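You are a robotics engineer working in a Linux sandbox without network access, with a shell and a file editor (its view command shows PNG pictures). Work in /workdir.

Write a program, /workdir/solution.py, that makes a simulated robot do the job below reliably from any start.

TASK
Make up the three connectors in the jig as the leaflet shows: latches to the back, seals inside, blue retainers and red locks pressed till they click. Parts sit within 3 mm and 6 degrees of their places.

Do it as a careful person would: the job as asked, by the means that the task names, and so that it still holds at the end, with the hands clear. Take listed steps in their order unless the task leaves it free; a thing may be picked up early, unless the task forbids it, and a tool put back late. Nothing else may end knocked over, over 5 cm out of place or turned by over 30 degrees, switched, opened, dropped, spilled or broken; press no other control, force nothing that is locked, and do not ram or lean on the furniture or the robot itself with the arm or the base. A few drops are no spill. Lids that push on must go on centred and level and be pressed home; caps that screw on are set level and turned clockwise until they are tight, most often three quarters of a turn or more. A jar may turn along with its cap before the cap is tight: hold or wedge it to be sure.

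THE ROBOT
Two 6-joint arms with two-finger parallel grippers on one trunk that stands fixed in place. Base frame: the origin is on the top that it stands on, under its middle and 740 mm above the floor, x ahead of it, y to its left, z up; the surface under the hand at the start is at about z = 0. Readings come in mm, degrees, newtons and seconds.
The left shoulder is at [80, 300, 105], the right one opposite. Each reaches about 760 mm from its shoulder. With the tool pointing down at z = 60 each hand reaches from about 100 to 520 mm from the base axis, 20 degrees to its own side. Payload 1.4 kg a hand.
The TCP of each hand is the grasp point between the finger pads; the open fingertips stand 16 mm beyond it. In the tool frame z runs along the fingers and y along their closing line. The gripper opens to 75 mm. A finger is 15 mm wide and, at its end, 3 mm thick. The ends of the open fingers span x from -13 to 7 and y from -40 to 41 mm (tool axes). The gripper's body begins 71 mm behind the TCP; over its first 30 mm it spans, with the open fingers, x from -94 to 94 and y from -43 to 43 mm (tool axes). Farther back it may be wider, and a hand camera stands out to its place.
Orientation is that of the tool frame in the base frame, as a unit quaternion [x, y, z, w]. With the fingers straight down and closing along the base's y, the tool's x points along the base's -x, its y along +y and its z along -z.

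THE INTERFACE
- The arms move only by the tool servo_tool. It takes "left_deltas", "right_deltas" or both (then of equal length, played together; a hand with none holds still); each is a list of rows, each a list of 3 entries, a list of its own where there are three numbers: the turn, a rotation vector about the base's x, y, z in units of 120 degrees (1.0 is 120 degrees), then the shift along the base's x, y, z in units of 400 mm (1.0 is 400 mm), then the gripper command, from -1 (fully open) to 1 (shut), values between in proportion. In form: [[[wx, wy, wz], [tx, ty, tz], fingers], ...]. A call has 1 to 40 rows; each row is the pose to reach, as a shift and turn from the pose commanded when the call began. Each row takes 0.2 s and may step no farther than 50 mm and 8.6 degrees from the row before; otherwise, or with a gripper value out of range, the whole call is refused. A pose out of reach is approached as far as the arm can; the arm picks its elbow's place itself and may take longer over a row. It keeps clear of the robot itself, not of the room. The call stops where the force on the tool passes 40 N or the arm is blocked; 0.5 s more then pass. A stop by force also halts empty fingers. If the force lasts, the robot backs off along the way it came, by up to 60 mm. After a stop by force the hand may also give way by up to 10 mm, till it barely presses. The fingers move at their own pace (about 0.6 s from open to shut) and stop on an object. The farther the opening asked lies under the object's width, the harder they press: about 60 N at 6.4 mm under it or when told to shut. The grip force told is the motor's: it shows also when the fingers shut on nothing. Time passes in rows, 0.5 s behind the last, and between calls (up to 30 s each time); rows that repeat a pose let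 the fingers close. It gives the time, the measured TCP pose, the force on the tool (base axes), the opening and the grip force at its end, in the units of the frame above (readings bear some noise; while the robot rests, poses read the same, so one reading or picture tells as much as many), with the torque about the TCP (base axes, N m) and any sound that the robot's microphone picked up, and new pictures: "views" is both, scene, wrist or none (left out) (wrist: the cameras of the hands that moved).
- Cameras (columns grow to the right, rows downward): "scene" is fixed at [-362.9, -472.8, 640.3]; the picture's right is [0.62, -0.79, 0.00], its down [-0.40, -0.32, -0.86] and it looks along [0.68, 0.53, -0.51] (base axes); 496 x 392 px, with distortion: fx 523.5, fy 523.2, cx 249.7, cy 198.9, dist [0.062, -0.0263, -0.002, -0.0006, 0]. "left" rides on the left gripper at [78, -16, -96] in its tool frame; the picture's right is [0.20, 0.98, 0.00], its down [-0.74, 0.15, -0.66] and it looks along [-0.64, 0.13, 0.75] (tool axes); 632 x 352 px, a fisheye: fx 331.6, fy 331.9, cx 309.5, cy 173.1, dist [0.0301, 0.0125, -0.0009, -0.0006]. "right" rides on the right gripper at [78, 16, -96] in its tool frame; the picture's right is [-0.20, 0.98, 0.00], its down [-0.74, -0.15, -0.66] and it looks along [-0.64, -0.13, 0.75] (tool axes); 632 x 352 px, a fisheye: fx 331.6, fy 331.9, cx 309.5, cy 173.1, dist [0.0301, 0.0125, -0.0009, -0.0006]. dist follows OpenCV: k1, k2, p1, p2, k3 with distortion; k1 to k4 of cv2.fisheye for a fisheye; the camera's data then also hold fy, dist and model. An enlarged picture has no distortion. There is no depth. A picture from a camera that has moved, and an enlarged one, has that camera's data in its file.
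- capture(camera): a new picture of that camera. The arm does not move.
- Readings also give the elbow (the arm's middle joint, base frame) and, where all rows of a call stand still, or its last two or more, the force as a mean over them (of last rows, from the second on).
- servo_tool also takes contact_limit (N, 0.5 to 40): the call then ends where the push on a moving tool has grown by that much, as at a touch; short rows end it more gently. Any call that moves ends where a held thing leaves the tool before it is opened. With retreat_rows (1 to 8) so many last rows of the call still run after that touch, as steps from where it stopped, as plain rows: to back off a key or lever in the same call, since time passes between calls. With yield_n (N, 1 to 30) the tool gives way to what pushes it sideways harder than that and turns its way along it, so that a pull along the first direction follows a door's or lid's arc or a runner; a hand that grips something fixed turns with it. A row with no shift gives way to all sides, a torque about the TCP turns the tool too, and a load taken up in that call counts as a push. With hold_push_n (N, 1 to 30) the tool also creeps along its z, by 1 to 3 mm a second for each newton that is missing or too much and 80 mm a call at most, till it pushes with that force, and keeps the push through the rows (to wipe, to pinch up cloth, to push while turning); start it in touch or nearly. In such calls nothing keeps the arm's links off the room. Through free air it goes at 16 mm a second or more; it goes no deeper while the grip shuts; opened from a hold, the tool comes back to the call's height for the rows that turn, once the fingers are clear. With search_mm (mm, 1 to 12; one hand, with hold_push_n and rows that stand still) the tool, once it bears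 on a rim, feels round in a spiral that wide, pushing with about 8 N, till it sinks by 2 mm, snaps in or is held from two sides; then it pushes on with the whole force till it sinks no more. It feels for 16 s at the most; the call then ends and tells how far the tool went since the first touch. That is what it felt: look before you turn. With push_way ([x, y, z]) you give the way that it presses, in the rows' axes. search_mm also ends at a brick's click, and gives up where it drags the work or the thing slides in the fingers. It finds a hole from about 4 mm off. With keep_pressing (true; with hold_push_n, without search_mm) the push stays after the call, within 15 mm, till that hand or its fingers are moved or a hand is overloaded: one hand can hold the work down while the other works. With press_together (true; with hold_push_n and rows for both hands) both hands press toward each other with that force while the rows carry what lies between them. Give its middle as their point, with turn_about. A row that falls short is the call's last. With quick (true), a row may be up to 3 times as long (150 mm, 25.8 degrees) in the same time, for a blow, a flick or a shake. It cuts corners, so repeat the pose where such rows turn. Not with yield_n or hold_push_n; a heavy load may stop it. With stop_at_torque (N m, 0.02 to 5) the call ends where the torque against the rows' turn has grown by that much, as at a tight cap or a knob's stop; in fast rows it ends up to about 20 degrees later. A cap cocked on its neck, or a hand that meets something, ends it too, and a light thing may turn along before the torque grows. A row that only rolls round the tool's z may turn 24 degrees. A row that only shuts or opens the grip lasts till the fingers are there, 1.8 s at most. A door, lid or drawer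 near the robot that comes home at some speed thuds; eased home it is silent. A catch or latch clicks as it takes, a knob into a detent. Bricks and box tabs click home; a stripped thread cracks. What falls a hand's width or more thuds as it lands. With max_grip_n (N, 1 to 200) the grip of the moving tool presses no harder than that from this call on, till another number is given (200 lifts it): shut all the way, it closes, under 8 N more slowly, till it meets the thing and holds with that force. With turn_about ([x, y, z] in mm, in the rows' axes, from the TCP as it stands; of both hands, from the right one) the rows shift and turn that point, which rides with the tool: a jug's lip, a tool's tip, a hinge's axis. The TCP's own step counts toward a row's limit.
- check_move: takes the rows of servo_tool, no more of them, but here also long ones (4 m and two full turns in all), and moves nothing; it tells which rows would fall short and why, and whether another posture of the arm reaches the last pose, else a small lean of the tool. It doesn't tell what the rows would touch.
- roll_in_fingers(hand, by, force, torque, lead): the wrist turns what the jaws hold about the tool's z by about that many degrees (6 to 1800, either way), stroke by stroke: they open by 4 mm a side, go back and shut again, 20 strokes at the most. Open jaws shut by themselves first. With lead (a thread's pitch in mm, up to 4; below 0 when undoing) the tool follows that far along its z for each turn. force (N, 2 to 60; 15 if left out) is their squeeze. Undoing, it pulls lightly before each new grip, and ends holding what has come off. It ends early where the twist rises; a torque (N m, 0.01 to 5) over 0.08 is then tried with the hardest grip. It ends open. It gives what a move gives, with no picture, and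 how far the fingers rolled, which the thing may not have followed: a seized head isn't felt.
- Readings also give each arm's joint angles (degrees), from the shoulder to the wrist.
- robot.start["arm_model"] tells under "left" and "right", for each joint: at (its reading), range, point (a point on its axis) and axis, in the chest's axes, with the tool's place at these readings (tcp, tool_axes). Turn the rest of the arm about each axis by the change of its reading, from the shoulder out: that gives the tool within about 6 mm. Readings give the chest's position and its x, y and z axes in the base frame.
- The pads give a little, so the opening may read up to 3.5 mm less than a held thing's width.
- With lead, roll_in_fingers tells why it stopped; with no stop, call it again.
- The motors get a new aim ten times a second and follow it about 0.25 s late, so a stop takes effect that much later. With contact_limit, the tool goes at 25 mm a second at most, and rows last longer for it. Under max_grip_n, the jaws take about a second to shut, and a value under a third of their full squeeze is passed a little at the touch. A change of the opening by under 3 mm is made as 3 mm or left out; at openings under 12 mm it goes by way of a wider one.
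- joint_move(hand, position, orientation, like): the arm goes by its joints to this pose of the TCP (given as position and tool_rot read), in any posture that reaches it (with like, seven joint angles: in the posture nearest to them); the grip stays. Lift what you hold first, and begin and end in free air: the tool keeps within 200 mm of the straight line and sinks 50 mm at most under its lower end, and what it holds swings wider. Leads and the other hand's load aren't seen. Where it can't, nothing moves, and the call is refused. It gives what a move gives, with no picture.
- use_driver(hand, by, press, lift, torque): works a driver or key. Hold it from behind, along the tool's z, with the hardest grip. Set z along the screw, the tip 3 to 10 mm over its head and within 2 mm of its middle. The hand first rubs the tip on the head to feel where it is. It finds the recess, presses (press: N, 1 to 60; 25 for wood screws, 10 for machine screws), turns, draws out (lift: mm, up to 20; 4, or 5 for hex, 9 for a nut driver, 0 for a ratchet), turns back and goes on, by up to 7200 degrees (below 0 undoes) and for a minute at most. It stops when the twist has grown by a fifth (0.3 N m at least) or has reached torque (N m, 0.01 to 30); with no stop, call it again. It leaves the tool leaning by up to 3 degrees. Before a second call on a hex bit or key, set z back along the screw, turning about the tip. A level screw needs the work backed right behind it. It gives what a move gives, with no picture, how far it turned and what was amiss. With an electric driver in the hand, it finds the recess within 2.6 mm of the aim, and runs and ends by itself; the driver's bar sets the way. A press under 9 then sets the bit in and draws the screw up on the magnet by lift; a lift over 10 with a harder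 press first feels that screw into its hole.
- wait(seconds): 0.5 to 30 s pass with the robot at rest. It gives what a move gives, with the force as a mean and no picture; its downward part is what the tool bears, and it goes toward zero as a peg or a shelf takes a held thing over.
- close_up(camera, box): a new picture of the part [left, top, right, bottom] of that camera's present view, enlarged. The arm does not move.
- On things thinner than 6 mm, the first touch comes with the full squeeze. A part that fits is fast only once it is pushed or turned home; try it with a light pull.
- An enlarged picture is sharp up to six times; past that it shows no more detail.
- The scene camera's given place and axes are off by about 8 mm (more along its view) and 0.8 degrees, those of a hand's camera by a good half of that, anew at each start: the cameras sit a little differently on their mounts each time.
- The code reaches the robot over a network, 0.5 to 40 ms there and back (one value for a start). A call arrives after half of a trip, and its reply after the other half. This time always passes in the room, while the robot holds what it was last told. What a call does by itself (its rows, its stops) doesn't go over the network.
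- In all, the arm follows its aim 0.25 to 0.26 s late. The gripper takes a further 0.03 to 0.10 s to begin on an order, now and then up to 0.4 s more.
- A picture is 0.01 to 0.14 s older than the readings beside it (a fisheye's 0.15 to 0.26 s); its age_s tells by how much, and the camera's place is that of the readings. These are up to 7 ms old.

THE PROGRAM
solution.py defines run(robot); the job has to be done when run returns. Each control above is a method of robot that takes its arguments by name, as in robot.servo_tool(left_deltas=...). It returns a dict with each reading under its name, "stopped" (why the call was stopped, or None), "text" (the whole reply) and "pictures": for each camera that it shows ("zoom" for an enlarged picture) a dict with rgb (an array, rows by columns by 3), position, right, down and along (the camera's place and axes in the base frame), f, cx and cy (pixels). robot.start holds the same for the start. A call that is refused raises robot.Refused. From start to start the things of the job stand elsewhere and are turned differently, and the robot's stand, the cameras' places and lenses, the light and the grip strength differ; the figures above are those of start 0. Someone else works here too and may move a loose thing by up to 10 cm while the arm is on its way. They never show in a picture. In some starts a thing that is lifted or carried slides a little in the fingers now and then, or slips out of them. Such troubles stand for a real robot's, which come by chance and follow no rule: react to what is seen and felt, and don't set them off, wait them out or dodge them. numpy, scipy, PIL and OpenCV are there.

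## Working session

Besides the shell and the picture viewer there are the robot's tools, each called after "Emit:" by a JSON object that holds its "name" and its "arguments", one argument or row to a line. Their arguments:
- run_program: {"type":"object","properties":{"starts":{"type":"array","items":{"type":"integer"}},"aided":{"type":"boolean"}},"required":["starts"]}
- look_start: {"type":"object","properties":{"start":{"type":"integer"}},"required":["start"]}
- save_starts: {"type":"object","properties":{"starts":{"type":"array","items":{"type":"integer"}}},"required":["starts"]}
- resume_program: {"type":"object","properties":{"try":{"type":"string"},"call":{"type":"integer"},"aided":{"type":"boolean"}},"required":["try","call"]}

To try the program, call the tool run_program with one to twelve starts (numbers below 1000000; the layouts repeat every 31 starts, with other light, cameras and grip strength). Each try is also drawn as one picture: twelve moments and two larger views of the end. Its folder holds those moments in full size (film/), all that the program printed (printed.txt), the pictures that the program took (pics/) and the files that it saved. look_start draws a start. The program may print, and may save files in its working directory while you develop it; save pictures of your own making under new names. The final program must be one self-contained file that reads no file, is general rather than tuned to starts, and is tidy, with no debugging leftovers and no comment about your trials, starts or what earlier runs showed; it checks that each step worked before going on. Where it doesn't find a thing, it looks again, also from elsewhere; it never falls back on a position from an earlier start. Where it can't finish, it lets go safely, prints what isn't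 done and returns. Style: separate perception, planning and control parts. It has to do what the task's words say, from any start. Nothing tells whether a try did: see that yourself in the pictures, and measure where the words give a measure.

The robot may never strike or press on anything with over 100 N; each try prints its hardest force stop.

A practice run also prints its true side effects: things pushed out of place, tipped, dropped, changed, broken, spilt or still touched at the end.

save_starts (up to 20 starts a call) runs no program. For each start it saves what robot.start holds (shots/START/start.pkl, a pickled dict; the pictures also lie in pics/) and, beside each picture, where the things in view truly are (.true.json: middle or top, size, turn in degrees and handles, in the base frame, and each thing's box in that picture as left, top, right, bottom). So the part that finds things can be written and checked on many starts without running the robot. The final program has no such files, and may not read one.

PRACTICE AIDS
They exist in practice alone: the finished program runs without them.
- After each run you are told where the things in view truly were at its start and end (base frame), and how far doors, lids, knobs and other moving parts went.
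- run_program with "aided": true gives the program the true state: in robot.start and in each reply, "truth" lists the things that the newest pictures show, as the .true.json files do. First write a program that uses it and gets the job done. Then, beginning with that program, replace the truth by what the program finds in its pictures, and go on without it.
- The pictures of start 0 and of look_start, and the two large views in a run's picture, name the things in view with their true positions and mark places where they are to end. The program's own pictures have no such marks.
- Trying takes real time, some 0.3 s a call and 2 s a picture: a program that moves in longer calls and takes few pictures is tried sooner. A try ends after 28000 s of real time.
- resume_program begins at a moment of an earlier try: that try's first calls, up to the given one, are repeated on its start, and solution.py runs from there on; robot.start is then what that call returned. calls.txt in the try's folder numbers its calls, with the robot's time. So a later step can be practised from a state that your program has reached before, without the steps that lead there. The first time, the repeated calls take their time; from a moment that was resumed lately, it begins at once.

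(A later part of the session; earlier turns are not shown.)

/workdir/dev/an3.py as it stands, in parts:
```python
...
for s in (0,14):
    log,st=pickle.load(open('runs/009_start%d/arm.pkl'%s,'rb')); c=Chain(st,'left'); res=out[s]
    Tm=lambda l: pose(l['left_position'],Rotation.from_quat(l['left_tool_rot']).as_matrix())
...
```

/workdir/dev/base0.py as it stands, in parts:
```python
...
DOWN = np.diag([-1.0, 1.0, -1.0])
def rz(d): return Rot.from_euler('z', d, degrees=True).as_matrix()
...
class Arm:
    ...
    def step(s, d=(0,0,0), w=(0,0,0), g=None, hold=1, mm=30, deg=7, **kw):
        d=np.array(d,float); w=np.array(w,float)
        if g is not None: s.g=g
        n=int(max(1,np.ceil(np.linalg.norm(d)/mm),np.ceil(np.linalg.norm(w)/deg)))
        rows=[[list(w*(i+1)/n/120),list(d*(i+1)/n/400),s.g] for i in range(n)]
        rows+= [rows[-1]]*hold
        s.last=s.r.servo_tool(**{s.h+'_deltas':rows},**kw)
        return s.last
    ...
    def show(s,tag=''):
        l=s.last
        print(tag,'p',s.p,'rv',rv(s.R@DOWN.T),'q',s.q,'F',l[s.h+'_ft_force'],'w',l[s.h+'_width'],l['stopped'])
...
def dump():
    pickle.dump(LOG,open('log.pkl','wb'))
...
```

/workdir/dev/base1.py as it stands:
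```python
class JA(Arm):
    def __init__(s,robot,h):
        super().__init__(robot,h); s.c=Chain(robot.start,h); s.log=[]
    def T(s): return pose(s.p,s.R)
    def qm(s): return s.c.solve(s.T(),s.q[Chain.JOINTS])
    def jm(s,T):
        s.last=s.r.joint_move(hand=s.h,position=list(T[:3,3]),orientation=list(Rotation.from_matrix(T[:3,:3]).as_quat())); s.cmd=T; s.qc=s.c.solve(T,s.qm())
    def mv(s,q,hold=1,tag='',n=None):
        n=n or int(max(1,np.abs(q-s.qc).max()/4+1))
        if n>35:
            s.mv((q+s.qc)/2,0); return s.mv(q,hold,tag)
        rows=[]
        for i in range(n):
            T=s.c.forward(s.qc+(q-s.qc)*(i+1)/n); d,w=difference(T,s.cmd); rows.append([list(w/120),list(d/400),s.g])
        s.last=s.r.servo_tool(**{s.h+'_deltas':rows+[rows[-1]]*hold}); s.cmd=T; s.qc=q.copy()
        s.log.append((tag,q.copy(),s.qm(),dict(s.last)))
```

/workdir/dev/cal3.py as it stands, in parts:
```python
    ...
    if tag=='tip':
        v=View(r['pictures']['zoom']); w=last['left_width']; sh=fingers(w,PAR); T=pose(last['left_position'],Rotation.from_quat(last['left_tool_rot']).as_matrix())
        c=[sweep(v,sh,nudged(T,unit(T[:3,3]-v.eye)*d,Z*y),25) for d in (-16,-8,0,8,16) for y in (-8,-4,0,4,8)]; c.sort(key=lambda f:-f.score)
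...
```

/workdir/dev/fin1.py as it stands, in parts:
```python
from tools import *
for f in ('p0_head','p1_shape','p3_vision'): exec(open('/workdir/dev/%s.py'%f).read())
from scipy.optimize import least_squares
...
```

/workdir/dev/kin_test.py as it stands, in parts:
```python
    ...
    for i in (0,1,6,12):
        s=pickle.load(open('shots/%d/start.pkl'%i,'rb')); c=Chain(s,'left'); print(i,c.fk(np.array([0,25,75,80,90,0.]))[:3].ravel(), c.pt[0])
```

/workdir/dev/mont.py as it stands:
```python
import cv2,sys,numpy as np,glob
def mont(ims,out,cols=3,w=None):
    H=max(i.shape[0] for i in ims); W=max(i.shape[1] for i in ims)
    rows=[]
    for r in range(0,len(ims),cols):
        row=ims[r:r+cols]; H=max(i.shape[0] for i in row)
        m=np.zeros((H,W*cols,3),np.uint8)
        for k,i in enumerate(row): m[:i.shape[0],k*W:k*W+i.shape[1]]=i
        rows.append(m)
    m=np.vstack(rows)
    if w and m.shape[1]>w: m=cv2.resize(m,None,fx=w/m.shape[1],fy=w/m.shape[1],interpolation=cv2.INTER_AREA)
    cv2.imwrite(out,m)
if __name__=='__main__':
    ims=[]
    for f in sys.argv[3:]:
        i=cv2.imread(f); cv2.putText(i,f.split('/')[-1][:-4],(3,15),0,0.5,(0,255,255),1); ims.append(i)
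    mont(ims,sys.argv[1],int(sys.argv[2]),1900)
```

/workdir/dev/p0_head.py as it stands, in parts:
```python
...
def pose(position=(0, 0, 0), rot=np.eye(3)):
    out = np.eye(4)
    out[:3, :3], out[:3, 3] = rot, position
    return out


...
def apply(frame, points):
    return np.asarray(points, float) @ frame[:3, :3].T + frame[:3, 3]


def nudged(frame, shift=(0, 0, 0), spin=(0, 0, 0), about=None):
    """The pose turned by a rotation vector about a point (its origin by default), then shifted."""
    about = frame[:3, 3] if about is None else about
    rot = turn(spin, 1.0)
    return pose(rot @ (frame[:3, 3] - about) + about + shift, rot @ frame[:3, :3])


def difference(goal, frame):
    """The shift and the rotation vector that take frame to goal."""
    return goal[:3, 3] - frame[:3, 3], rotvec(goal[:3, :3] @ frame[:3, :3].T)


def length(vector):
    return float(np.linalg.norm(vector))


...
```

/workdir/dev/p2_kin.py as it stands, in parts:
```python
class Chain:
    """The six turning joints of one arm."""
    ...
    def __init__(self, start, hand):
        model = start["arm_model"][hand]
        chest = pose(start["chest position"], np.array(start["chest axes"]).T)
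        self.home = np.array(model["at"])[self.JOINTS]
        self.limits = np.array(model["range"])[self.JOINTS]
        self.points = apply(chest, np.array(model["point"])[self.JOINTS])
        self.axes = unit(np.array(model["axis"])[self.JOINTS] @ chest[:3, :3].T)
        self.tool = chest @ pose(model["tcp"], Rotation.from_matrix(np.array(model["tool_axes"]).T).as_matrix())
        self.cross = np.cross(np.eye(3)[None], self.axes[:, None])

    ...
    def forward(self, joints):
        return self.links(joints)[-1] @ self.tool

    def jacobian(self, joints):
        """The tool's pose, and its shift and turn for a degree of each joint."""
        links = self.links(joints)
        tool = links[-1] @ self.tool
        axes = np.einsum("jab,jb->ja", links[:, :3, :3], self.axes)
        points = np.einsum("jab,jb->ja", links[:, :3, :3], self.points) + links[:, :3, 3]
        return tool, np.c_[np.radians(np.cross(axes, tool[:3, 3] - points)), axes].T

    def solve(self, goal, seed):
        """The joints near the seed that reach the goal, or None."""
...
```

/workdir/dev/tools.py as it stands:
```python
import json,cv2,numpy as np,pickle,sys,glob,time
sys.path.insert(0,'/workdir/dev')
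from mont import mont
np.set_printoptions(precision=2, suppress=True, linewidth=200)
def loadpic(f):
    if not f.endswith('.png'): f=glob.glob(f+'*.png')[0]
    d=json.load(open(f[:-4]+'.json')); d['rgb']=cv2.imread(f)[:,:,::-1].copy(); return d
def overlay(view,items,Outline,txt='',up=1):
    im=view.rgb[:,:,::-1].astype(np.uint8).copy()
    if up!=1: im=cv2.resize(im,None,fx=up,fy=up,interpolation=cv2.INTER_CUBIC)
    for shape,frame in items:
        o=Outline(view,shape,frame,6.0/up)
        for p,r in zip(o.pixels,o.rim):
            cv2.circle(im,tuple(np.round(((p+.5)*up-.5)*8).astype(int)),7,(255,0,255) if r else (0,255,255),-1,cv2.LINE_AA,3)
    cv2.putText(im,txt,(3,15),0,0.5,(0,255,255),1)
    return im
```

View /workdir/tmp/a.png

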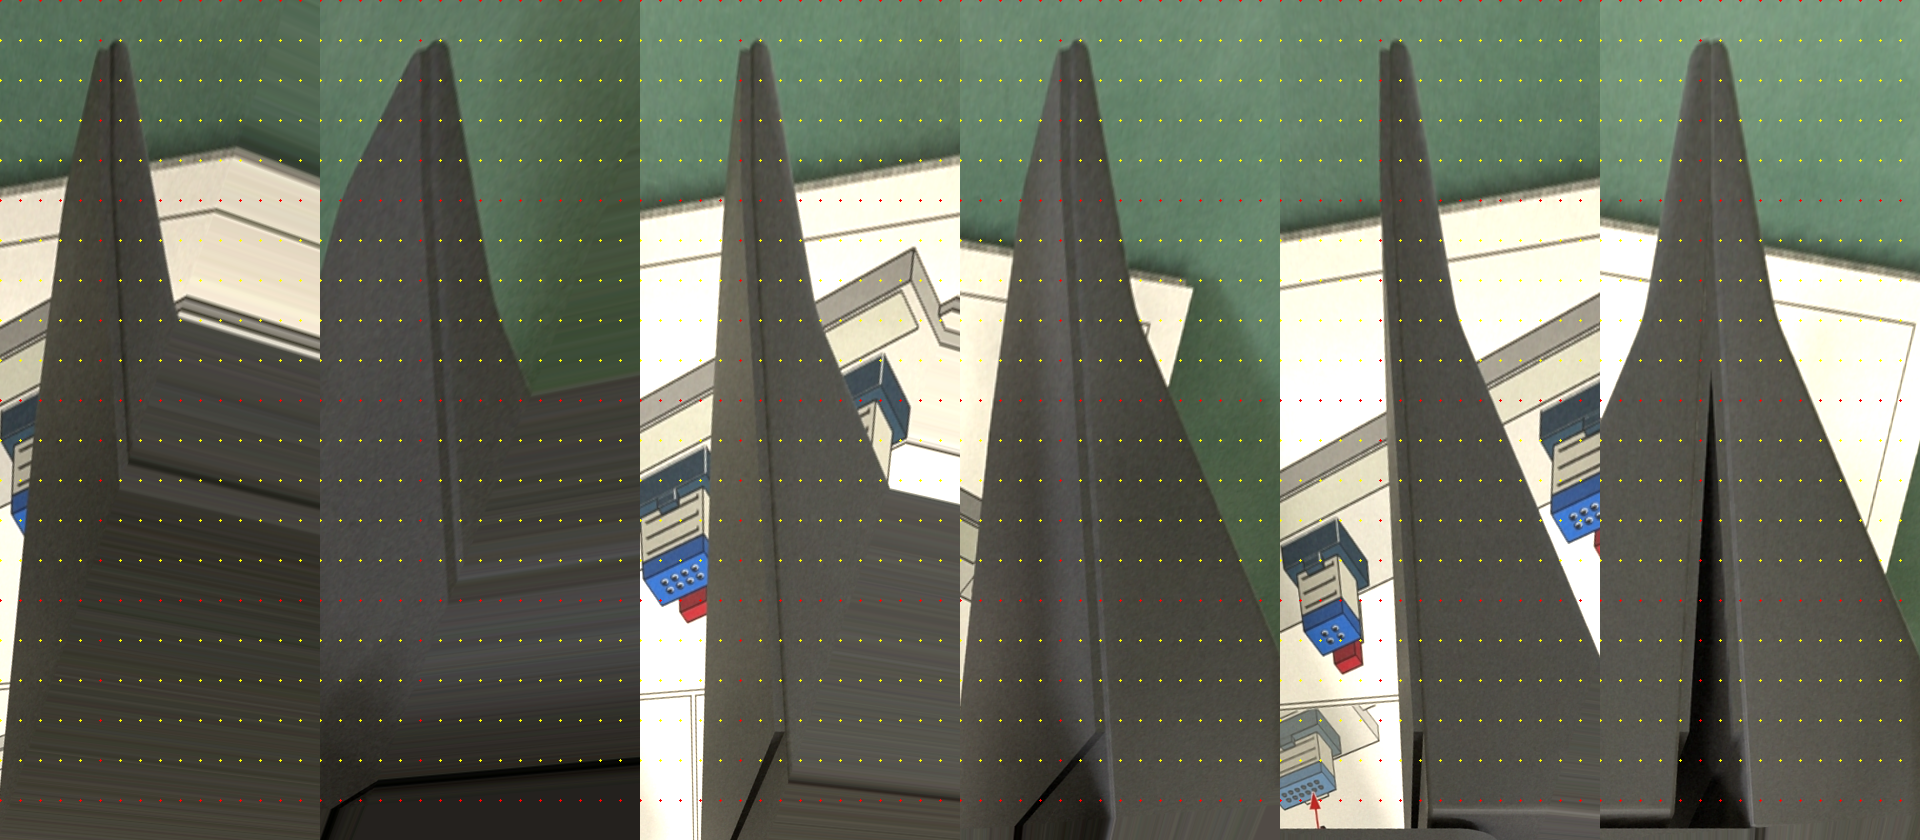

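View /workdir/tmp/b.png

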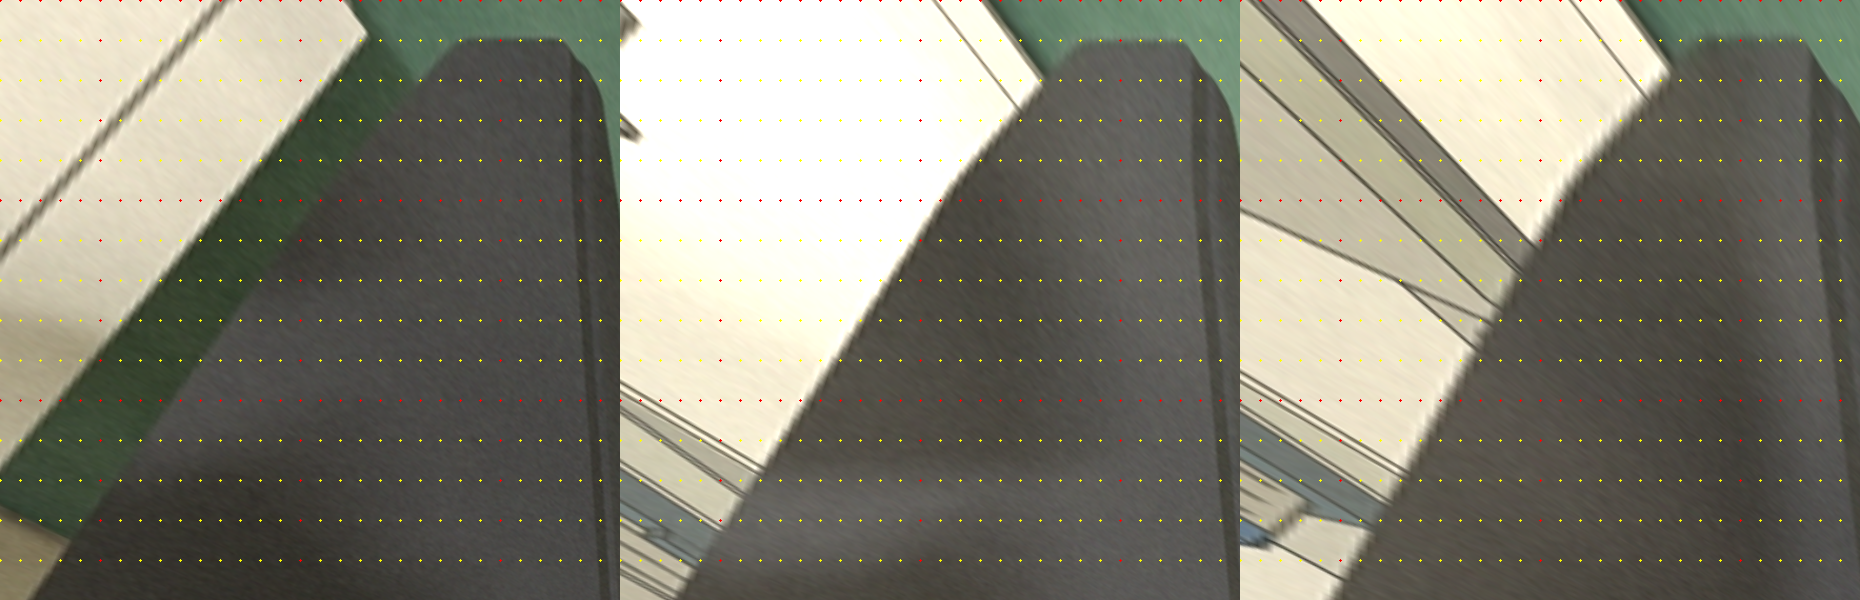

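```bash
cd /workdir && cat > dev/an4.py <<'E'
from tools import *
for f in ('p0_head','p2_kin'): exec(open('/workdir/dev/%s.py'%f).read())
for s in (0,14):
    log,st=pickle.load(open('runs/009_start%d/arm.pkl'%s,'rb')); c=Chain(st,'left')
    A=[];T=[]
    for tag,qc,qm,l in log:
        _,J=c.jacobian(qm); J=J.copy(); J[:3]*=180/np.pi/1000
        T.append(J.T@np.r_[l['left_ft_force'],l['left_ft_torque']]); A.append(qm-qc)
    A=np.array(A);T=np.array(T)
    for j in range(6):
        p=np.polyfit(np.radians(A[:,j]),T[:,j],1); print(s,j,p,np.std(T[:,j]-np.polyval(p,np.radians(A[:,j]))),T[:,j].std())
print(c.limits,c.home,c.points,c.axes,c.tool,sep='\n'); print(l.keys()); print(l['text'])
print(st['pictures']['left'].keys(), st['pictures']['left']['position'], st['pictures']['left']['along'])
for s in range(20):
    st=pickle.load(open('shots/%d/start.pkl'%s,'rb')); th={}
    for f in glob.glob('shots/%d/pics/*.true.json'%s):
        for t in json.load(open(f))['things']: th[t['name']]=t
    if s==0: print(th['leaflet'] if 'leaflet' in th else th.keys())
    mine=[t for n,t in th.items() if n.split()[0] in('small','medium','large')]; oth=[t for n,t in th.items() if t not in mine]
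    key=lambda t:t.get('middle',t.get('top'))
    print(s,st['chest position'],st['left_position'],st['right_position'],len(mine),[(t['name'],key(t),t.get('turn')) for t in oth if 'leaf' in t['name']],min([length(np.subtract(key(a),key(b))[:2]) for a in mine for b in oth if 'leaf' not in b['name']]+[999]).__round__())
E
python dev/an4.py
```

```text
0 0 [2.25 0.  ] 0.15821239624201155 0.1620373959907058
0 1 [2.43 0.03] 0.237608206228961 0.241956222084109
0 2 [-2.38 -0.07] 0.7259272603892066 0.7274225363157409
0 3 [11.94 -0.14] 0.42018840628269116 0.43443619818281304
0 4 [-1.64 -0.02] 0.13433255386733742 0.13585370279072773
0 5 [0.31 0.02] 0.08199509064914556 0.08379172012085259
14 0 [3.44 0.04] 0.1679754769479413 0.1753011924528113
14 1 [1.32 0.07] 0.22632055359357756 0.22771289190168945
14 2 [-1.09  0.11] 0.6462329280675138 0.6465643472693376
14 3 [12.66 -0.02] 0.3718141260180052 0.38831693302682824
14 4 [-2.36 -0.02] 0.1415482603882432 0.1444898121408858
14 5 [0.13 0.01] 0.07427933821611156 0.07460527252671294
[[-148.  173.]
 [ -88.  118.]
 [   2.  175.]
 [ -88.   88.]
 [   2.  178.]
 [-118.  118.]]
[ 0.54 25.19 76.55 80.14 89.54  0.69]
[[ 60.1 299.9  64. ]
 [ 80.1 299.7 104.9]
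 [192.5 298.6 343.8]
 [444.5 296.3 352.7]
 [481.6 295.9 277.5]
 [441.  296.  243.5]]
[[ 0.    0.   -1.  ]
 [ 0.01  1.    0.  ]
 [ 0.01  1.    0.  ]
 [ 0.01  1.    0.  ]
 [ 1.   -0.01 -0.03]
 [ 0.03  0.01  1.  ]]
[[ -1.    -0.    -0.03 392.7 ]
 [ -0.     1.    -0.01 294.9 ]
 [  0.03  -0.01  -1.   114.  ]
 [  0.     0.     0.     1.  ]]
dict_keys(['stopped', 'text', 'time_s', 'left_position', 'left_tool_rot', 'left_ft_force', 'left_mean force', 'left_ft_torque', 'left_width', 'left_finger_force', 'left_joint angles', 'left_elbow', 'right_position', 'right_tool_rot', 'right_ft_force', 'right_mean force', 'right_ft_torque', 'right_width', 'right_finger_force', 'right_joint angles', 'right_elbow', "left joints allow a turn about the tool's z of", 'chest position', 'chest axes', 'truth', 'pictures'])
time_s: 412.0
left_position: [206.3, 176.8, 130.8]
left_tool_rot: [0.192, 0.975, -0.091, -0.057]
left_ft_force: [-3.7, -0.6, -2.4]
left_mean force: [-4.25, 0.81, -2.85]
left_ft_torque: [0.04, -0.05, -0.03]
left_width: 75.0
left_finger_force: 0.1
left_joint angles: [28.4, -6.1, 0.0, 110.7, 78.6, 78.0, 5.8]
left_elbow: [53.0, 304.0, 368.1]
right_position: [397.8, -295.7, 118.8]
right_tool_rot: [0.002, 1.0, 0.003, -0.015]
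right_ft_force: [0.6, 0.1, -0.4]
right_mean force: [0.11, -0.22, 0.13]
right_ft_torque: [-0.02, -0.03, 0.0]
right_width: 75.0
right_finger_force: 0.0
right_joint angles: [0.4, 26.3, 0.0, 73.8, 81.6, 89.6, 0.6]
right_elbow: [197.1, -298.9, 342.0]
left joints allow a turn about the tool's z of: [130.0, -120.0]
chest position: [0.1, -0.1, 104.9]
chest axes: [[1.0, 0.0, 0.0], [0.0, 1.0, 0.0], [0.0, 0.0, 1.0]]
dict_keys(['position', 'right', 'down', 'along', 'f', 'cx', 'cy', 'fy', 'dist', 'model', 'age_s', 'rgb']) [317.7 279.4 213. ] [ 0.62  0.13 -0.78]
{'name': 'leaflet', 'centre': [567.0, 173.0, 133.0], 'size': [420.0, 193.0, 265.0], 'yaw': -91.0, 'tilt': 0, 'foot_top_z': [0.0, 265.0], 'box': [-78, -9, 380, 560]}Traceback (most recent call last):
  File "/workdir/dev/an4.py", line 21, in <module>
    print(s,st['chest position'],st['left_position'],st['right_position'],len(mine),[(t['name'],key(t),t.get('turn')) for t in oth if 'leaf' in t['name']],min([length(np.subtract(key(a),key(b))[:2]) for a in mine for b in oth if 'leaf' not in b['name']]+[999]).__round__())
                                                                                                                                                                       ~~~~~~~~~~~^^^^^^^^^^^^^^^
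TypeError: unsupported operand type(s) for -: 'NoneType' and 'NoneType'
```

```bash
cd /workdir && cat > dev/an4.py <<'E'
from tools import *
for f in ('p0_head','p2_kin'): exec(open('/workdir/dev/%s.py'%f).read())
for s in range(20):
    st=pickle.load(open('shots/%d/start.pkl'%s,'rb')); th={}
    for f in glob.glob('shots/%d/pics/*.true.json'%s):
        for t in json.load(open(f))['things']: th[t['name']]=t
    mine=[t for n,t in th.items() if n.split()[0] in('small','medium','large')]; oth=[t for n,t in th.items() if t not in mine]
    key=lambda t:t['centre']
    print(s,st['chest position'][2],np.round(st['left_position']),np.round(st['right_position']),len(mine),[(key(t),t['yaw'],t['size'][0]) for t in oth if 'leaf' in t['name']],min([length(np.subtract(key(a),key(b))[:2]) for a in mine for b in oth if 'leaf' not in b['name']]+[999]).__round__(), sorted({t['centre'][2] for t in mine}),{t['name'] for t in oth}-{'leaflet','blue wire reel','yellow wire reel'} if s<3 else '')
E
python dev/an4.py
```

```text
0 104.9 [396. 295. 112.] [ 397. -296.  119.] 12 [([567.0, 173.0, 133.0], -91.0, 420.0)] 222 [5.0, 7.0, 18.0] {'brake hub'}
1 105.1 [397. 295. 124.] [ 396. -295.  124.] 12 [([526.0, 87.0, 133.0], -92.0, 420.0)] 350 [5.0, 7.0, 18.0] {'brake hub'}
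2 105.2 [398. 295. 107.] [ 397. -296.  120.] 12 [([555.0, 187.0, 133.0], -104.0, 420.0)] 222 [5.0, 7.0, 9.0, 18.0] {'brake hub'}
3 105.0 [396. 295. 120.] [ 396. -296.  126.] 12 [([575.0, 143.0, 133.0], -86.0, 420.0)] 251 [5.0, 7.0, 15.0, 18.0] 
4 105.0 [399. 295. 120.] [ 398. -296.  119.] 12 [([576.0, 158.0, 133.0], -78.0, 420.0)] 179 [5.0, 7.0, 18.0] 
5 105.3 [397. 295. 118.] [ 397. -295.  119.] 12 [([557.0, 137.0, 133.0], -95.0, 420.0)] 201 [5.0, 7.0, 18.0] 
6 105.0 [397. 295. 108.] [ 307. -298.  127.] 11 [([453.0, -70.0, 133.0], -140.0, 420.0)] 999 [5.0, 7.0, 18.0] 
7 105.0 [396. 296. 132.] [ 396. -294.  120.] 10 [([492.0, 306.0, 133.0], -95.0, 420.0)] 174 [5.0, 7.0, 18.0] 
8 105.1 [398. 295. 114.] [ 398. -296.  120.] 11 [([556.0, 139.0, 133.0], -86.0, 420.0)] 256 [5.0, 7.0, 18.0] 
9 104.9 [393. 295. 115.] [ 397. -295.  119.] 12 [] 255 [5.0, 7.0, 18.0] 
10 105.2 [396. 295. 112.] [ 397. -296.  119.] 12 [([541.0, 225.0, 133.0], -95.0, 420.0)] 447 [5.0, 7.0, 18.0] 
11 105.0 [396. 295. 118.] [ 395. -296.  124.] 11 [([561.0, 139.0, 133.0], -85.0, 420.0)] 242 [5.0, 7.0, 18.0] 
12 105.1 [189. 630. 110.] [ 396. -295.  120.] 12 [] 264 [5.0, 7.0, 18.0] 
13 105.0 [397. 295. 113.] [ 397. -296.  119.] 12 [([555.0, 191.0, 133.0], -87.0, 420.0)] 256 [5.0, 7.0, 18.0] 
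14 104.9 [393. 295. 114.] [ 398. -296.  119.] 12 [([570.0, 142.0, 133.0], -91.0, 420.0)] 198 [5.0, 7.0, 18.0] 
15 105.1 [397. 295. 118.] [ 396. -295.  119.] 12 [] 209 [5.0, 7.0, 18.0] 
16 104.9 [189. 629. 110.] [ 397. -296.  120.] 12 [] 386 [5.0, 7.0, 18.0] 
17 105.0 [396. 296. 113.] [ 397. -296.  119.] 11 [([528.0, 144.0, 133.0], -90.0, 420.0)] 175 [5.0, 7.0, 18.0] 
18 105.2 [392. 295. 115.] [ 397. -296.  119.] 12 [([568.0, 288.0, 133.0], -90.0, 420.0)] 316 [5.0, 7.0, 18.0] 
19 105.0 [188. 630. 114.] [ 394. -295.  121.] 12 [] 309 [5.0, 7.0, 18.0] 
```

```bash
cd /workdir && python dev/mont.py tmp/a.png 4 shots/{6,7,9,12,15,16,18,19}/pics/*scene.png
```

```text
(no output)
```

View /workdir/tmp/a.png

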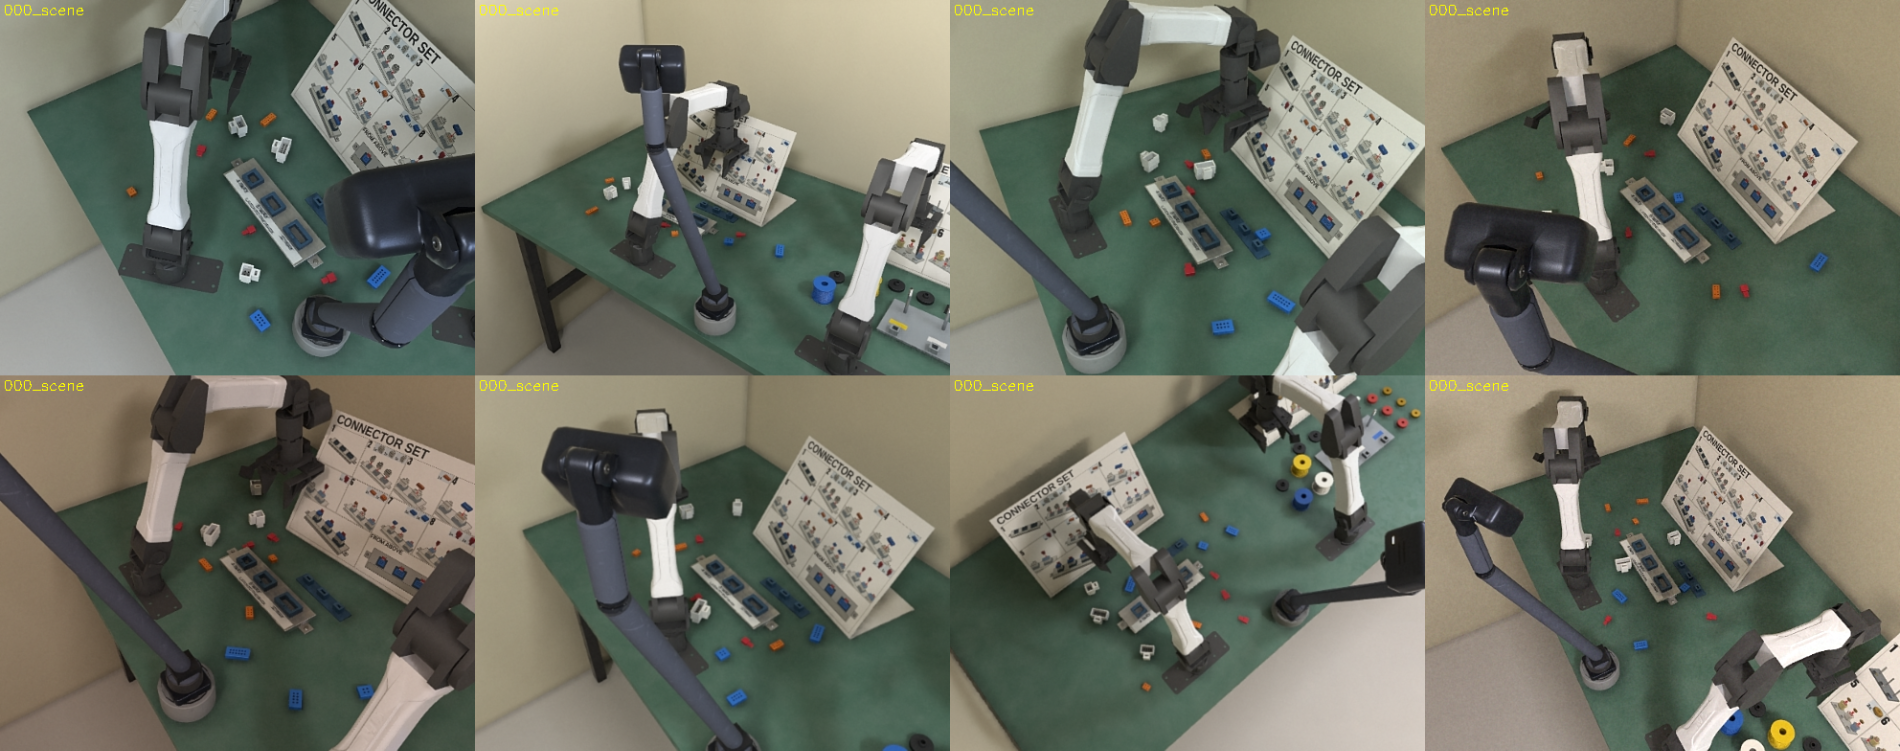

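```bash
cd /workdir
cat > dev/e1.py <<'E'
def run(robot):
    a=JA(robot,'left'); rng=np.random.default_rng(0); c=a.c
    T0=pose([300,170,100],rz(10)@DOWN); a.jm(T0); a.g=1.0
    def play(path,hold,tag):
        rows=[]
        for q in path:
            T=c.forward(q); d,w=difference(T,a.cmd); rows.append([list(w/120),list(d/400),a.g])
        a.last=robot.servo_tool(left_deltas=rows+[rows[-1]]*hold); a.cmd=T; a.qc=q.copy()
        a.log.append((tag,q.copy(),a.qm(),dict(a.last)))
    q0=a.qc.copy()
    for name,up,wig,shares in (('A',12,2,[.33,.67,1]),('B',12,2,[1]),('C',12,2,[.3,.55,.75,.88,.95,1]),('D',8,1.5,[.5,1]),('E',20,3,[.25,.5,.75,1])):
        for k in range(8):
            G=nudged(T0,rng.uniform(-1.5,1.5,3),rng.uniform(-.5,.5,3)); qg=c.solve(G,q0); qp=c.solve(nudged(G,Z*up),q0)
            d=qg-qp; d=np.where(np.abs(d)<wig,np.where(d>-.3,wig,-wig),d); qp=qg-d
            play([qp,qp,qp]+[qp+d*s for s in shares],1,name)
            if k>=4:
                play([c.solve(nudged(G,-Z*z),q0) for z in ((2,4,6) if k<6 else (6,))],1,name+'d')
    # stiffness
    for P,yaw in (((370,440),0),((200,400),60)):
        a.jm(pose([*P,130],rz(yaw)@DOWN)); T1=pose([*P,40],rz(yaw)@DOWN); a.mv(c.solve(T1,a.qc),tag='k')
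        for z in range(36,-40,-4):
            a.mv(c.solve(pose([*P,z],T1[:3,:3]),a.qc),hold=3,tag='k'); a.show('z%d'%z)
            if a.last['stopped'] or a.last['left_mean force'][2]>26: break
        if not a.last['stopped']:
            for dx in ((4,0),(8,0),(0,0),(-4,0),(-8,0),(0,0),(0,4),(0,8),(0,0),(0,-4),(0,-8),(0,0)):
                a.mv(c.solve(pose([P[0]+dx[0],P[1]+dx[1],z],T1[:3,:3]),a.qc),hold=3,tag='k'); a.show('s')
                if a.last['stopped']: break
        a.step((0,0,90))
    pickle.dump((a.log,robot.start),open('arm.pkl','wb'))
E
cat dev/p0_head.py dev/p2_kin.py dev/base0.py dev/base1.py dev/e1.py > solution.py
```

```text
(no output)
```

Emit:
{"name": "run_program", "arguments": {
  "starts": [0],
  "aided": true
}}

```text
start 0: the program ran to its end; ended at 184 s after 122 calls; force stops 0; side effects: none; picture: runs/011_start0/film.png
truly, at the start (base frame, mm): small connector housing middle [207.0, 123.0, 18.0], turned -84.0 degrees; small wire seal middle [302.0, 362.0, 5.0], turned -124.0 degrees; medium connector housing middle [162.0, 229.0, 18.0], turned 140.0 degrees; medium wire seal middle [266.0, -21.0, 5.0], turned -155.0 degrees; large connector housing middle [202.0, 495.0, 18.0], turned 40.0 degrees; large wire seal middle [243.0, 340.0, 5.0], turned 104.0 degrees; small retainer middle [117.0, -21.0, 7.0], turned -87.0 degrees; small latch lock middle [365.0, 207.0, 5.0], turned -3.0 degrees; medium retainer middle [339.0, -54.0, 7.0], turned -47.0 degrees; medium latch lock middle [281.0, -77.0, 5.0], turned -16.0 degrees; large retainer middle [236.0, -153.0, 7.0], turned -16.0 degrees; large latch lock middle [362.0, -151.0, 5.0], turned 119.0 degrees; brake hub middle [308.0, -375.0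, 9.0], turned -180.0 degrees; leaflet middle [567.0, 173.0, 133.0], turned -91.0 degrees; yellow wire reel middle [315.0, -458.0, 23.0], turned 180.0 degrees; blue wire reel middle [226.0, -375.0, 23.0], turned -180.0 degrees
truly, at the end (base frame, mm): small connector housing middle [207.0, 123.0, 18.0], turned -84.0 degrees; small wire seal middle [302.0, 362.0, 5.0], turned -124.0 degrees; medium connector housing middle [162.0, 229.0, 18.0], turned 140.0 degrees; medium wire seal middle [266.0, -21.0, 5.0], turned -155.0 degrees; large connector housing middle [202.0, 495.0, 18.0], turned 40.0 degrees; large wire seal middle [243.0, 340.0, 5.0], turned 104.0 degrees; small retainer middle [117.0, -21.0, 7.0], turned -87.0 degrees; small latch lock middle [365.0, 207.0, 5.0], turned -3.0 degrees; medium retainer middle [339.0, -54.0, 7.0], turned -47.0 degrees; medium latch lock middle [281.0, -77.0, 5.0], turned -16.0 degrees; large retainer middle [236.0, -153.0, 7.0], turned -16.0 degrees; large latch lock middle [362.0, -151.0, 5.0], turned 119.0 degrees; brake hub middle [308.0, -375.0, 9.0], turned -180.0 degrees; yellow wire reel middle [315.0, -458.0, 23.0], turned 180.0 degrees; blue wire reel middle [226.0, -375.0, 23.0], turned -180.0 degrees; brake hub middle [371.0, -512.0, 9.0], turned -180.0 degrees
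] w 0.0 None
z20 p [199.5 401.8  22.9] rv [ 0.6  -0.24 59.49] q [-40.4  -8.3   0.  136.1  51.9  90.5  19.1] F [0.4, 1.3, 1.7] w 0.0 None
z16 p [199.9 402.1  18.5] rv [ 0.6  -0.36 59.49] q [-40.4  -7.8   0.  136.8  50.6  90.5  19.1] F [1.0, 0.8, 1.2] w 0.0 None
z12 p [199.7 402.1  17.5] rv [ 0.6  -0.36 59.49] q [-40.4  -7.7   0.  136.9  50.3  90.5  19.1] F [-0.5, 0.7, 6.4] w 0.0 None
z8 p [199.7 402.1  17.4] rv [ 0.6  -0.36 59.49] q [-40.5  -7.7   0.  136.9  50.3  90.5  19. ] F [-0.5, 0.9, 9.9] w 0.0 None
z4 p [199.6 402.2  17.2] rv [ 0.6  -0.36 59.49] q [-40.5  -7.7   0.  137.   50.3  90.5  19. ] F [-0.5, 1.5, 13.4] w 0.0 None
z0 p [199.6 402.2  17. ] rv [ 0.6  -0.36 59.49] q [-40.5  -7.6   0.  137.   50.2  90.5  19. ] F [-1.0, 1.4, 18.6] w 0.0 None
z-4 p [199.5 402.3  17. ] rv [ 0.6  -0.36 59.49] q [-40.5  -7.6   0.  137.   50.2  90.5  19. ] F [-0.8, 1.1, 22.7] w 0.0 None
z-8 p [198.8 401.9  15.6] rv [ 0.48  0.   59.49] q [-40.6  -7.2   0.  137.   50.1  90.5  19. ] F [-0.1, 1.1, 26.8] w 0.0 None
s p [199.  401.9  15.2] rv [ 0.36  0.48 59.49] q [-40.5  -6.8   0.  136.9  50.2  90.5  19. ] F [-4.3, 1.4, 25.7] w 0.0 None
s p [199.3 401.6  15.2] rv [ 0.72  1.08 59.33] q [-40.1  -6.1   0.  136.3  50.7  90.9  19.3] F [-5.8, 2.1, 25.3] w 0.0 None
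s p [198.1 401.4  15.9] rv [ 0.6   0.6  59.49] q [-40.4  -6.9   0.  136.9  50.5  90.7  19.1] F [0.5, 1.9, 27.4] w 0.0 None
s p [197.7 401.5  15.5] rv [ 0.48 -0.12 59.59] q [-40.8  -7.7   0.  137.4  50.1  90.3  18.8] F [0.7, 2.0, 26.6] w 0.0 None
s p [197.1 401.8  15.5] rv [-0.36 -0.84 59.9 ] q [-41.8  -8.3   0.  138.   49.6  89.5  18.2] F [1.3, 1.8, 26.0] w 0.0 None
s p [198.7 401.9  15.2] rv [ 0.   -0.48 59.59] q [-41.   -7.6   0.  137.5  49.7  90.   18.6] F [-4.8, 2.6, 25.6] w 0.0 None
s p [198.7 402.3  15.3] rv [-0.12  0.24 59.75] q [-41.1  -7.    0.  137.   50.1  90.   18.6] F [-3.2, -0.6, 24.8] w 0.0 None
s p [197.9 403.1  15.3] rv [-0.6   0.48 59.9 ] q [-41.8  -6.5   0.  136.7  50.4  89.5  18.1] F [-1.5, -0.5, 24.3] w 0.0 None
s p [199.  402.1  16.1] rv [-0.12  0.24 59.75] q [-41.1  -7.    0.  136.8  50.4  89.9  18.6] F [-1.3, 3.4, 26.2] w 0.0 None
s p [198.7 401.1  15.9] rv [ 0.6   0.12 59.59] q [-40.4  -7.5   0.  137.2  50.2  90.5  19.2] F [-2.1, 4.3, 26.3] w 0.0 None
s p [198.5 400.3  15.6] rv [ 1.56 -0.36 59.49] q [-39.6  -8.2   0.  137.8  49.8  91.4  19.9] F [-2.8, 5.6, 26.7] w 0.0 None
s p [198.8 401.8  15.2] rv [ 0.84 -0.24 59.59] q [-40.3  -7.6   0.  137.4  49.9  90.8  19.3] F [-2.6, -1.6, 25.4] w 0.0 None
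```

```bash
cd /workdir && cat > dev/an5.py <<'E'
from tools import *
for f in ('p0_head','p2_kin'): exec(open('/workdir/dev/%s.py'%f).read())
log,st=pickle.load(open('runs/011_start0/arm.pkl','rb')); c=Chain(st,'left')
tip=lambda q: apply(c.forward(q),[0,0,25])
for n in 'ABCDE':
    for suf in ('','d'):
        L=[l for l in log if l[0]==n+suf]; e=np.array([tip(l[2])-tip(l[1]) for l in L]); j=np.array([l[2]-l[1] for l in L])
        print(n+suf,'tip',e.mean(0),e.std(0),'joint',j.mean(0),j.std(0))
L=[l for l in log if l[0]=='k']
A=[];T=[]
for tag,qc,qm,l in L:
    _,J=c.jacobian(qm); J=J.copy(); J[:3]*=180/np.pi/1000
    A.append(qm-qc); T.append(J.T@np.r_[l['left_mean force'],l['left_ft_torque']])
for l,a,t in list(zip(L,A,T))[4:24]: print(c.forward(l[1])[:3,3],l[3]['left_position'],l[3]['left_mean force'],l[3]['left_ft_torque'],a,t)
A=np.array(A);T=np.array(T)
for j in range(6):
    p=np.polyfit(np.radians(A[:,j]),T[:,j],1); print(j,p,np.std(T[:,j]-np.polyval(p,np.radians(A[:,j]))),T[:,j].std())
E
python dev/an5.py
```

```text
A tip [0.19 0.05 4.44] [0.55 0.56 0.4 ] joint [-0.32 -0.57 -0.39  0.42 -0.54 -0.59] [0.12 0.11 0.11 0.13 0.13 0.15]
Ad tip [ 0.05 -0.39  4.43] [0.22 0.31 0.48] joint [-0.21 -0.61 -0.35  0.39 -0.49 -0.48] [0.08 0.1  0.1  0.06 0.1  0.09]
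B tip [0.38 0.99 5.41] [0.62 0.44 0.98] joint [-0.36 -0.85 -0.34  0.44 -0.3  -0.57] [0.1  0.2  0.33 0.26 0.08 0.18]
Bd tip [-0.17  0.5   4.29] [0.76 0.19 0.74] joint [-0.2  -0.71 -0.22  0.39 -0.24 -0.39] [0.07 0.24 0.42 0.28 0.07 0.2 ]
C tip [ 0.24 -0.19  3.97] [0.25 0.28 0.68] joint [-0.25 -0.46 -0.39  0.4  -0.47 -0.44] [0.13 0.12 0.11 0.07 0.14 0.13]
Cd tip [ 0.24 -0.42  4.03] [0.6  0.21 0.16] joint [-0.21 -0.43 -0.44  0.45 -0.46 -0.38] [0.05 0.13 0.15 0.07 0.1  0.07]
D tip [0.29 0.01 4.23] [0.57 0.34 0.58] joint [-0.25 -0.5  -0.42  0.44 -0.4  -0.45] [0.09 0.19 0.2  0.15 0.14 0.09]
Dd tip [ 0.05 -0.14  3.94] [0.3  0.33 0.56] joint [-0.18 -0.57 -0.28  0.35 -0.37 -0.37] [0.1  0.12 0.15 0.13 0.17 0.12]
E tip [-0.48 -0.06  4.71] [0.3  0.36 0.66] joint [-0.18 -0.68 -0.33  0.49 -0.42 -0.45] [0.12 0.11 0.13 0.16 0.13 0.21]
Ed tip [-0.05 -0.73  4.46] [0.61 0.48 0.44] joint [-0.1  -0.56 -0.41  0.46 -0.41 -0.31] [0.11 0.14 0.1  0.19 0.15 0.24]Traceback (most recent call last):
  File "/workdir/dev/an5.py", line 13, in <module>
    A.append(qm-qc); T.append(J.T@np.r_[l['left_mean force'],l['left_ft_torque']])
                                        ~^^^^^^^^^^^^^^^^^^^
KeyError: 'left_mean force'
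```

```bash
cd /workdir && sed -i "s/L=\[l for l in log if l\[0\]=='k'\]/L=[l for l in log if l[0]=='k' and 'left_mean force' in l[3]]/" dev/an5.py && python dev/an5.py | tail -27
```

```text
Ed tip [-0.05 -0.73  4.46] [0.61 0.48 0.44] joint [-0.1  -0.56 -0.41  0.46 -0.41 -0.31] [0.11 0.14 0.1  0.19 0.15 0.24]
[370. 440.  20.] [369.8, 442.4, 25.4] [-0.2, 0.54, 2.11] [0.02, 0.07, 0.01] [-0.12 -0.86 -0.08  0.22  0.58  0.11] [-0.21 -0.62 -0.37  0.13  0.18 -0.02]
[370. 440.  16.] [369.7, 442.5, 21.6] [0.06, 0.42, 2.4] [0.08, 0.07, 0.03] [-0.17 -0.76 -0.25  0.44  0.51  0.06] [-0.15 -0.75 -0.51  0.08  0.2   0.01]
[370. 440.  12.] [370.0, 442.8, 17.2] [0.06, 0.52, 2.31] [0.05, 0.11, -0.01] [-0.19 -0.67 -0.3   0.4   0.51  0.03] [-0.14 -0.68 -0.46  0.11  0.2  -0.04]
[370. 440.   8.] [370.5, 442.7, 16.1] [2.19, 1.63, 5.42] [-0.07, 0.06, 0.11] [-0.11 -0.95 -0.6   0.82  0.58  0.  ] [-0.3  -1.89 -1.86 -0.35  0.17  0.03]
[370. 440.   4.] [370.5, 442.8, 16.0] [0.36, 0.68, 6.37] [-0.1, 0.05, 0.02] [-0.12 -1.25 -1.09  1.61  0.58 -0.01] [-0.18 -2.01 -1.38  0.18  0.12 -0.01]
[370. 440.   0.] [370.5, 442.8, 15.8] [2.02, 1.41, 9.4] [-0.13, 0.07, 0.03] [-0.12 -1.56 -1.54  2.38  0.58 -0.01] [-0.18 -3.12 -2.55 -0.11  0.17 -0.04]
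[370. 440.  -4.] [370.3, 443.1, 15.7] [1.27, 0.7, 11.01] [-0.12, 0.08, 0.08] [-0.18 -1.91 -1.96  3.15  0.58 -0.07] [-0.12 -3.54 -2.55  0.19  0.15  0.04]
[370. 440.  -8.] [370.3, 443.0, 15.6] [3.63, 2.22, 13.64] [-0.16, 0.07, 0.01] [-0.16 -2.25 -2.39  3.92  0.58 -0.05] [-0.18 -4.63 -3.96 -0.37  0.24 -0.1 ]
[370. 440. -12.] [370.4, 442.9, 15.4] [4.04, 2.29, 15.6] [-0.19, 0.1, 0.04] [-0.1  -2.62 -2.76  4.62  0.68  0.01] [-0.17 -5.26 -4.45 -0.35  0.25 -0.07]
[370. 440. -16.] [370.2, 443.1, 15.3] [4.19, 1.62, 17.61] [-0.15, 0.08, 0.02] [-0.17 -3.21 -2.87  5.1   0.6  -0.06] [ 0.08 -5.93 -4.87 -0.3   0.2  -0.06]
[370. 440. -20.] [370.0, 442.9, 14.9] [3.81, 1.69, 19.5] [-0.2, 0.11, 0.01] [-0.13 -3.75 -2.96  5.58  0.66 -0.02] [ 0.01 -6.45 -5.11 -0.12  0.23 -0.08]
[370. 440. -24.] [370.0, 442.9, 14.8] [2.78, 1.37, 20.87] [-0.17, 0.12, 0.03] [-0.15 -4.23 -3.21  6.2   0.62 -0.04] [-0.06 -6.8  -5.04  0.18  0.3  -0.05]
[370. 440. -28.] [369.9, 442.9, 14.6] [2.03, 0.92, 22.91] [-0.22, 0.1, -0.02] [-0.13 -4.87 -3.21  6.59  0.64 -0.14] [ 0.03 -7.37 -5.2   0.43  0.26 -0.08]
[370. 440. -32.] [370.1, 442.9, 14.4] [1.7, 0.4, 25.27] [-0.19, -0.01, 0.0] [-0.05 -5.17 -3.68  7.42  0.79 -0.06] [ 0.12 -8.2  -5.62  0.53  0.24 -0.04]
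[370. 440. -36.] [369.8, 442.9, 14.2] [0.58, 0.14, 26.76] [-0.21, 0.08, 0.02] [-0.06 -5.86 -3.6   7.79  0.81 -0.07] [ 0.02 -8.48 -5.48  0.92  0.32 -0.01]
[374. 440. -36.] [370.2, 442.8, 14.2] [-5.05, -1.53, 25.84] [-0.12, -0.15, -0.07] [-0.19 -6.21 -2.93  7.78  0.94 -0.2 ] [-0.18 -7.91 -3.6   2.08  0.39 -0.02]
[378. 440. -36.] [370.6, 442.8, 14.3] [-4.99, -1.44, 24.81] [-0.15, -0.06, -0.03] [-0.29 -6.13 -2.82  8.38  1.13 -0.41] [-0.24 -7.5  -3.26  2.2   0.4   0.01]
[370. 440. -36.] [369.6, 443.4, 14.2] [1.16, 0.21, 26.97] [-0.17, 0.07, 0.03] [ 0.04 -5.67 -3.83  8.02  1.26  0.14] [ 0.07 -8.62 -5.71  0.79  0.36 -0.01]
[366. 440. -36.] [368.7, 443.7, 14.0] [1.24, -0.43, 26.71] [-0.19, 0.09, 0.02] [ 0.13 -5.63 -4.03  7.6   1.15  0.22] [ 0.29 -8.48 -5.63  0.78  0.23  0.  ]
[362. 440. -36.] [367.9, 443.4, 13.7] [1.6, -0.76, 27.07] [-0.11, 0.09, 0.02] [ 0.41 -5.57 -4.21  7.17  1.31  0.61] [ 0.44 -8.62 -5.86  0.65  0.25  0.01]
0 [53.32 -0.07] 0.1514304698915746 0.331315900854107
1 [81.87  0.08] 0.6918676366989239 2.9268889914233345
2 [79.79 -0.06] 0.4029107256618587 1.9846239345066168
3 [ 9.48 -0.11] 0.4936446343024185 0.6926623635449275
4 [15.5  -0.02] 0.15633032943891478 0.20623186951424674
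5 [ 9.6  -0.01] 0.04799152393047774 0.09487044046705745
```

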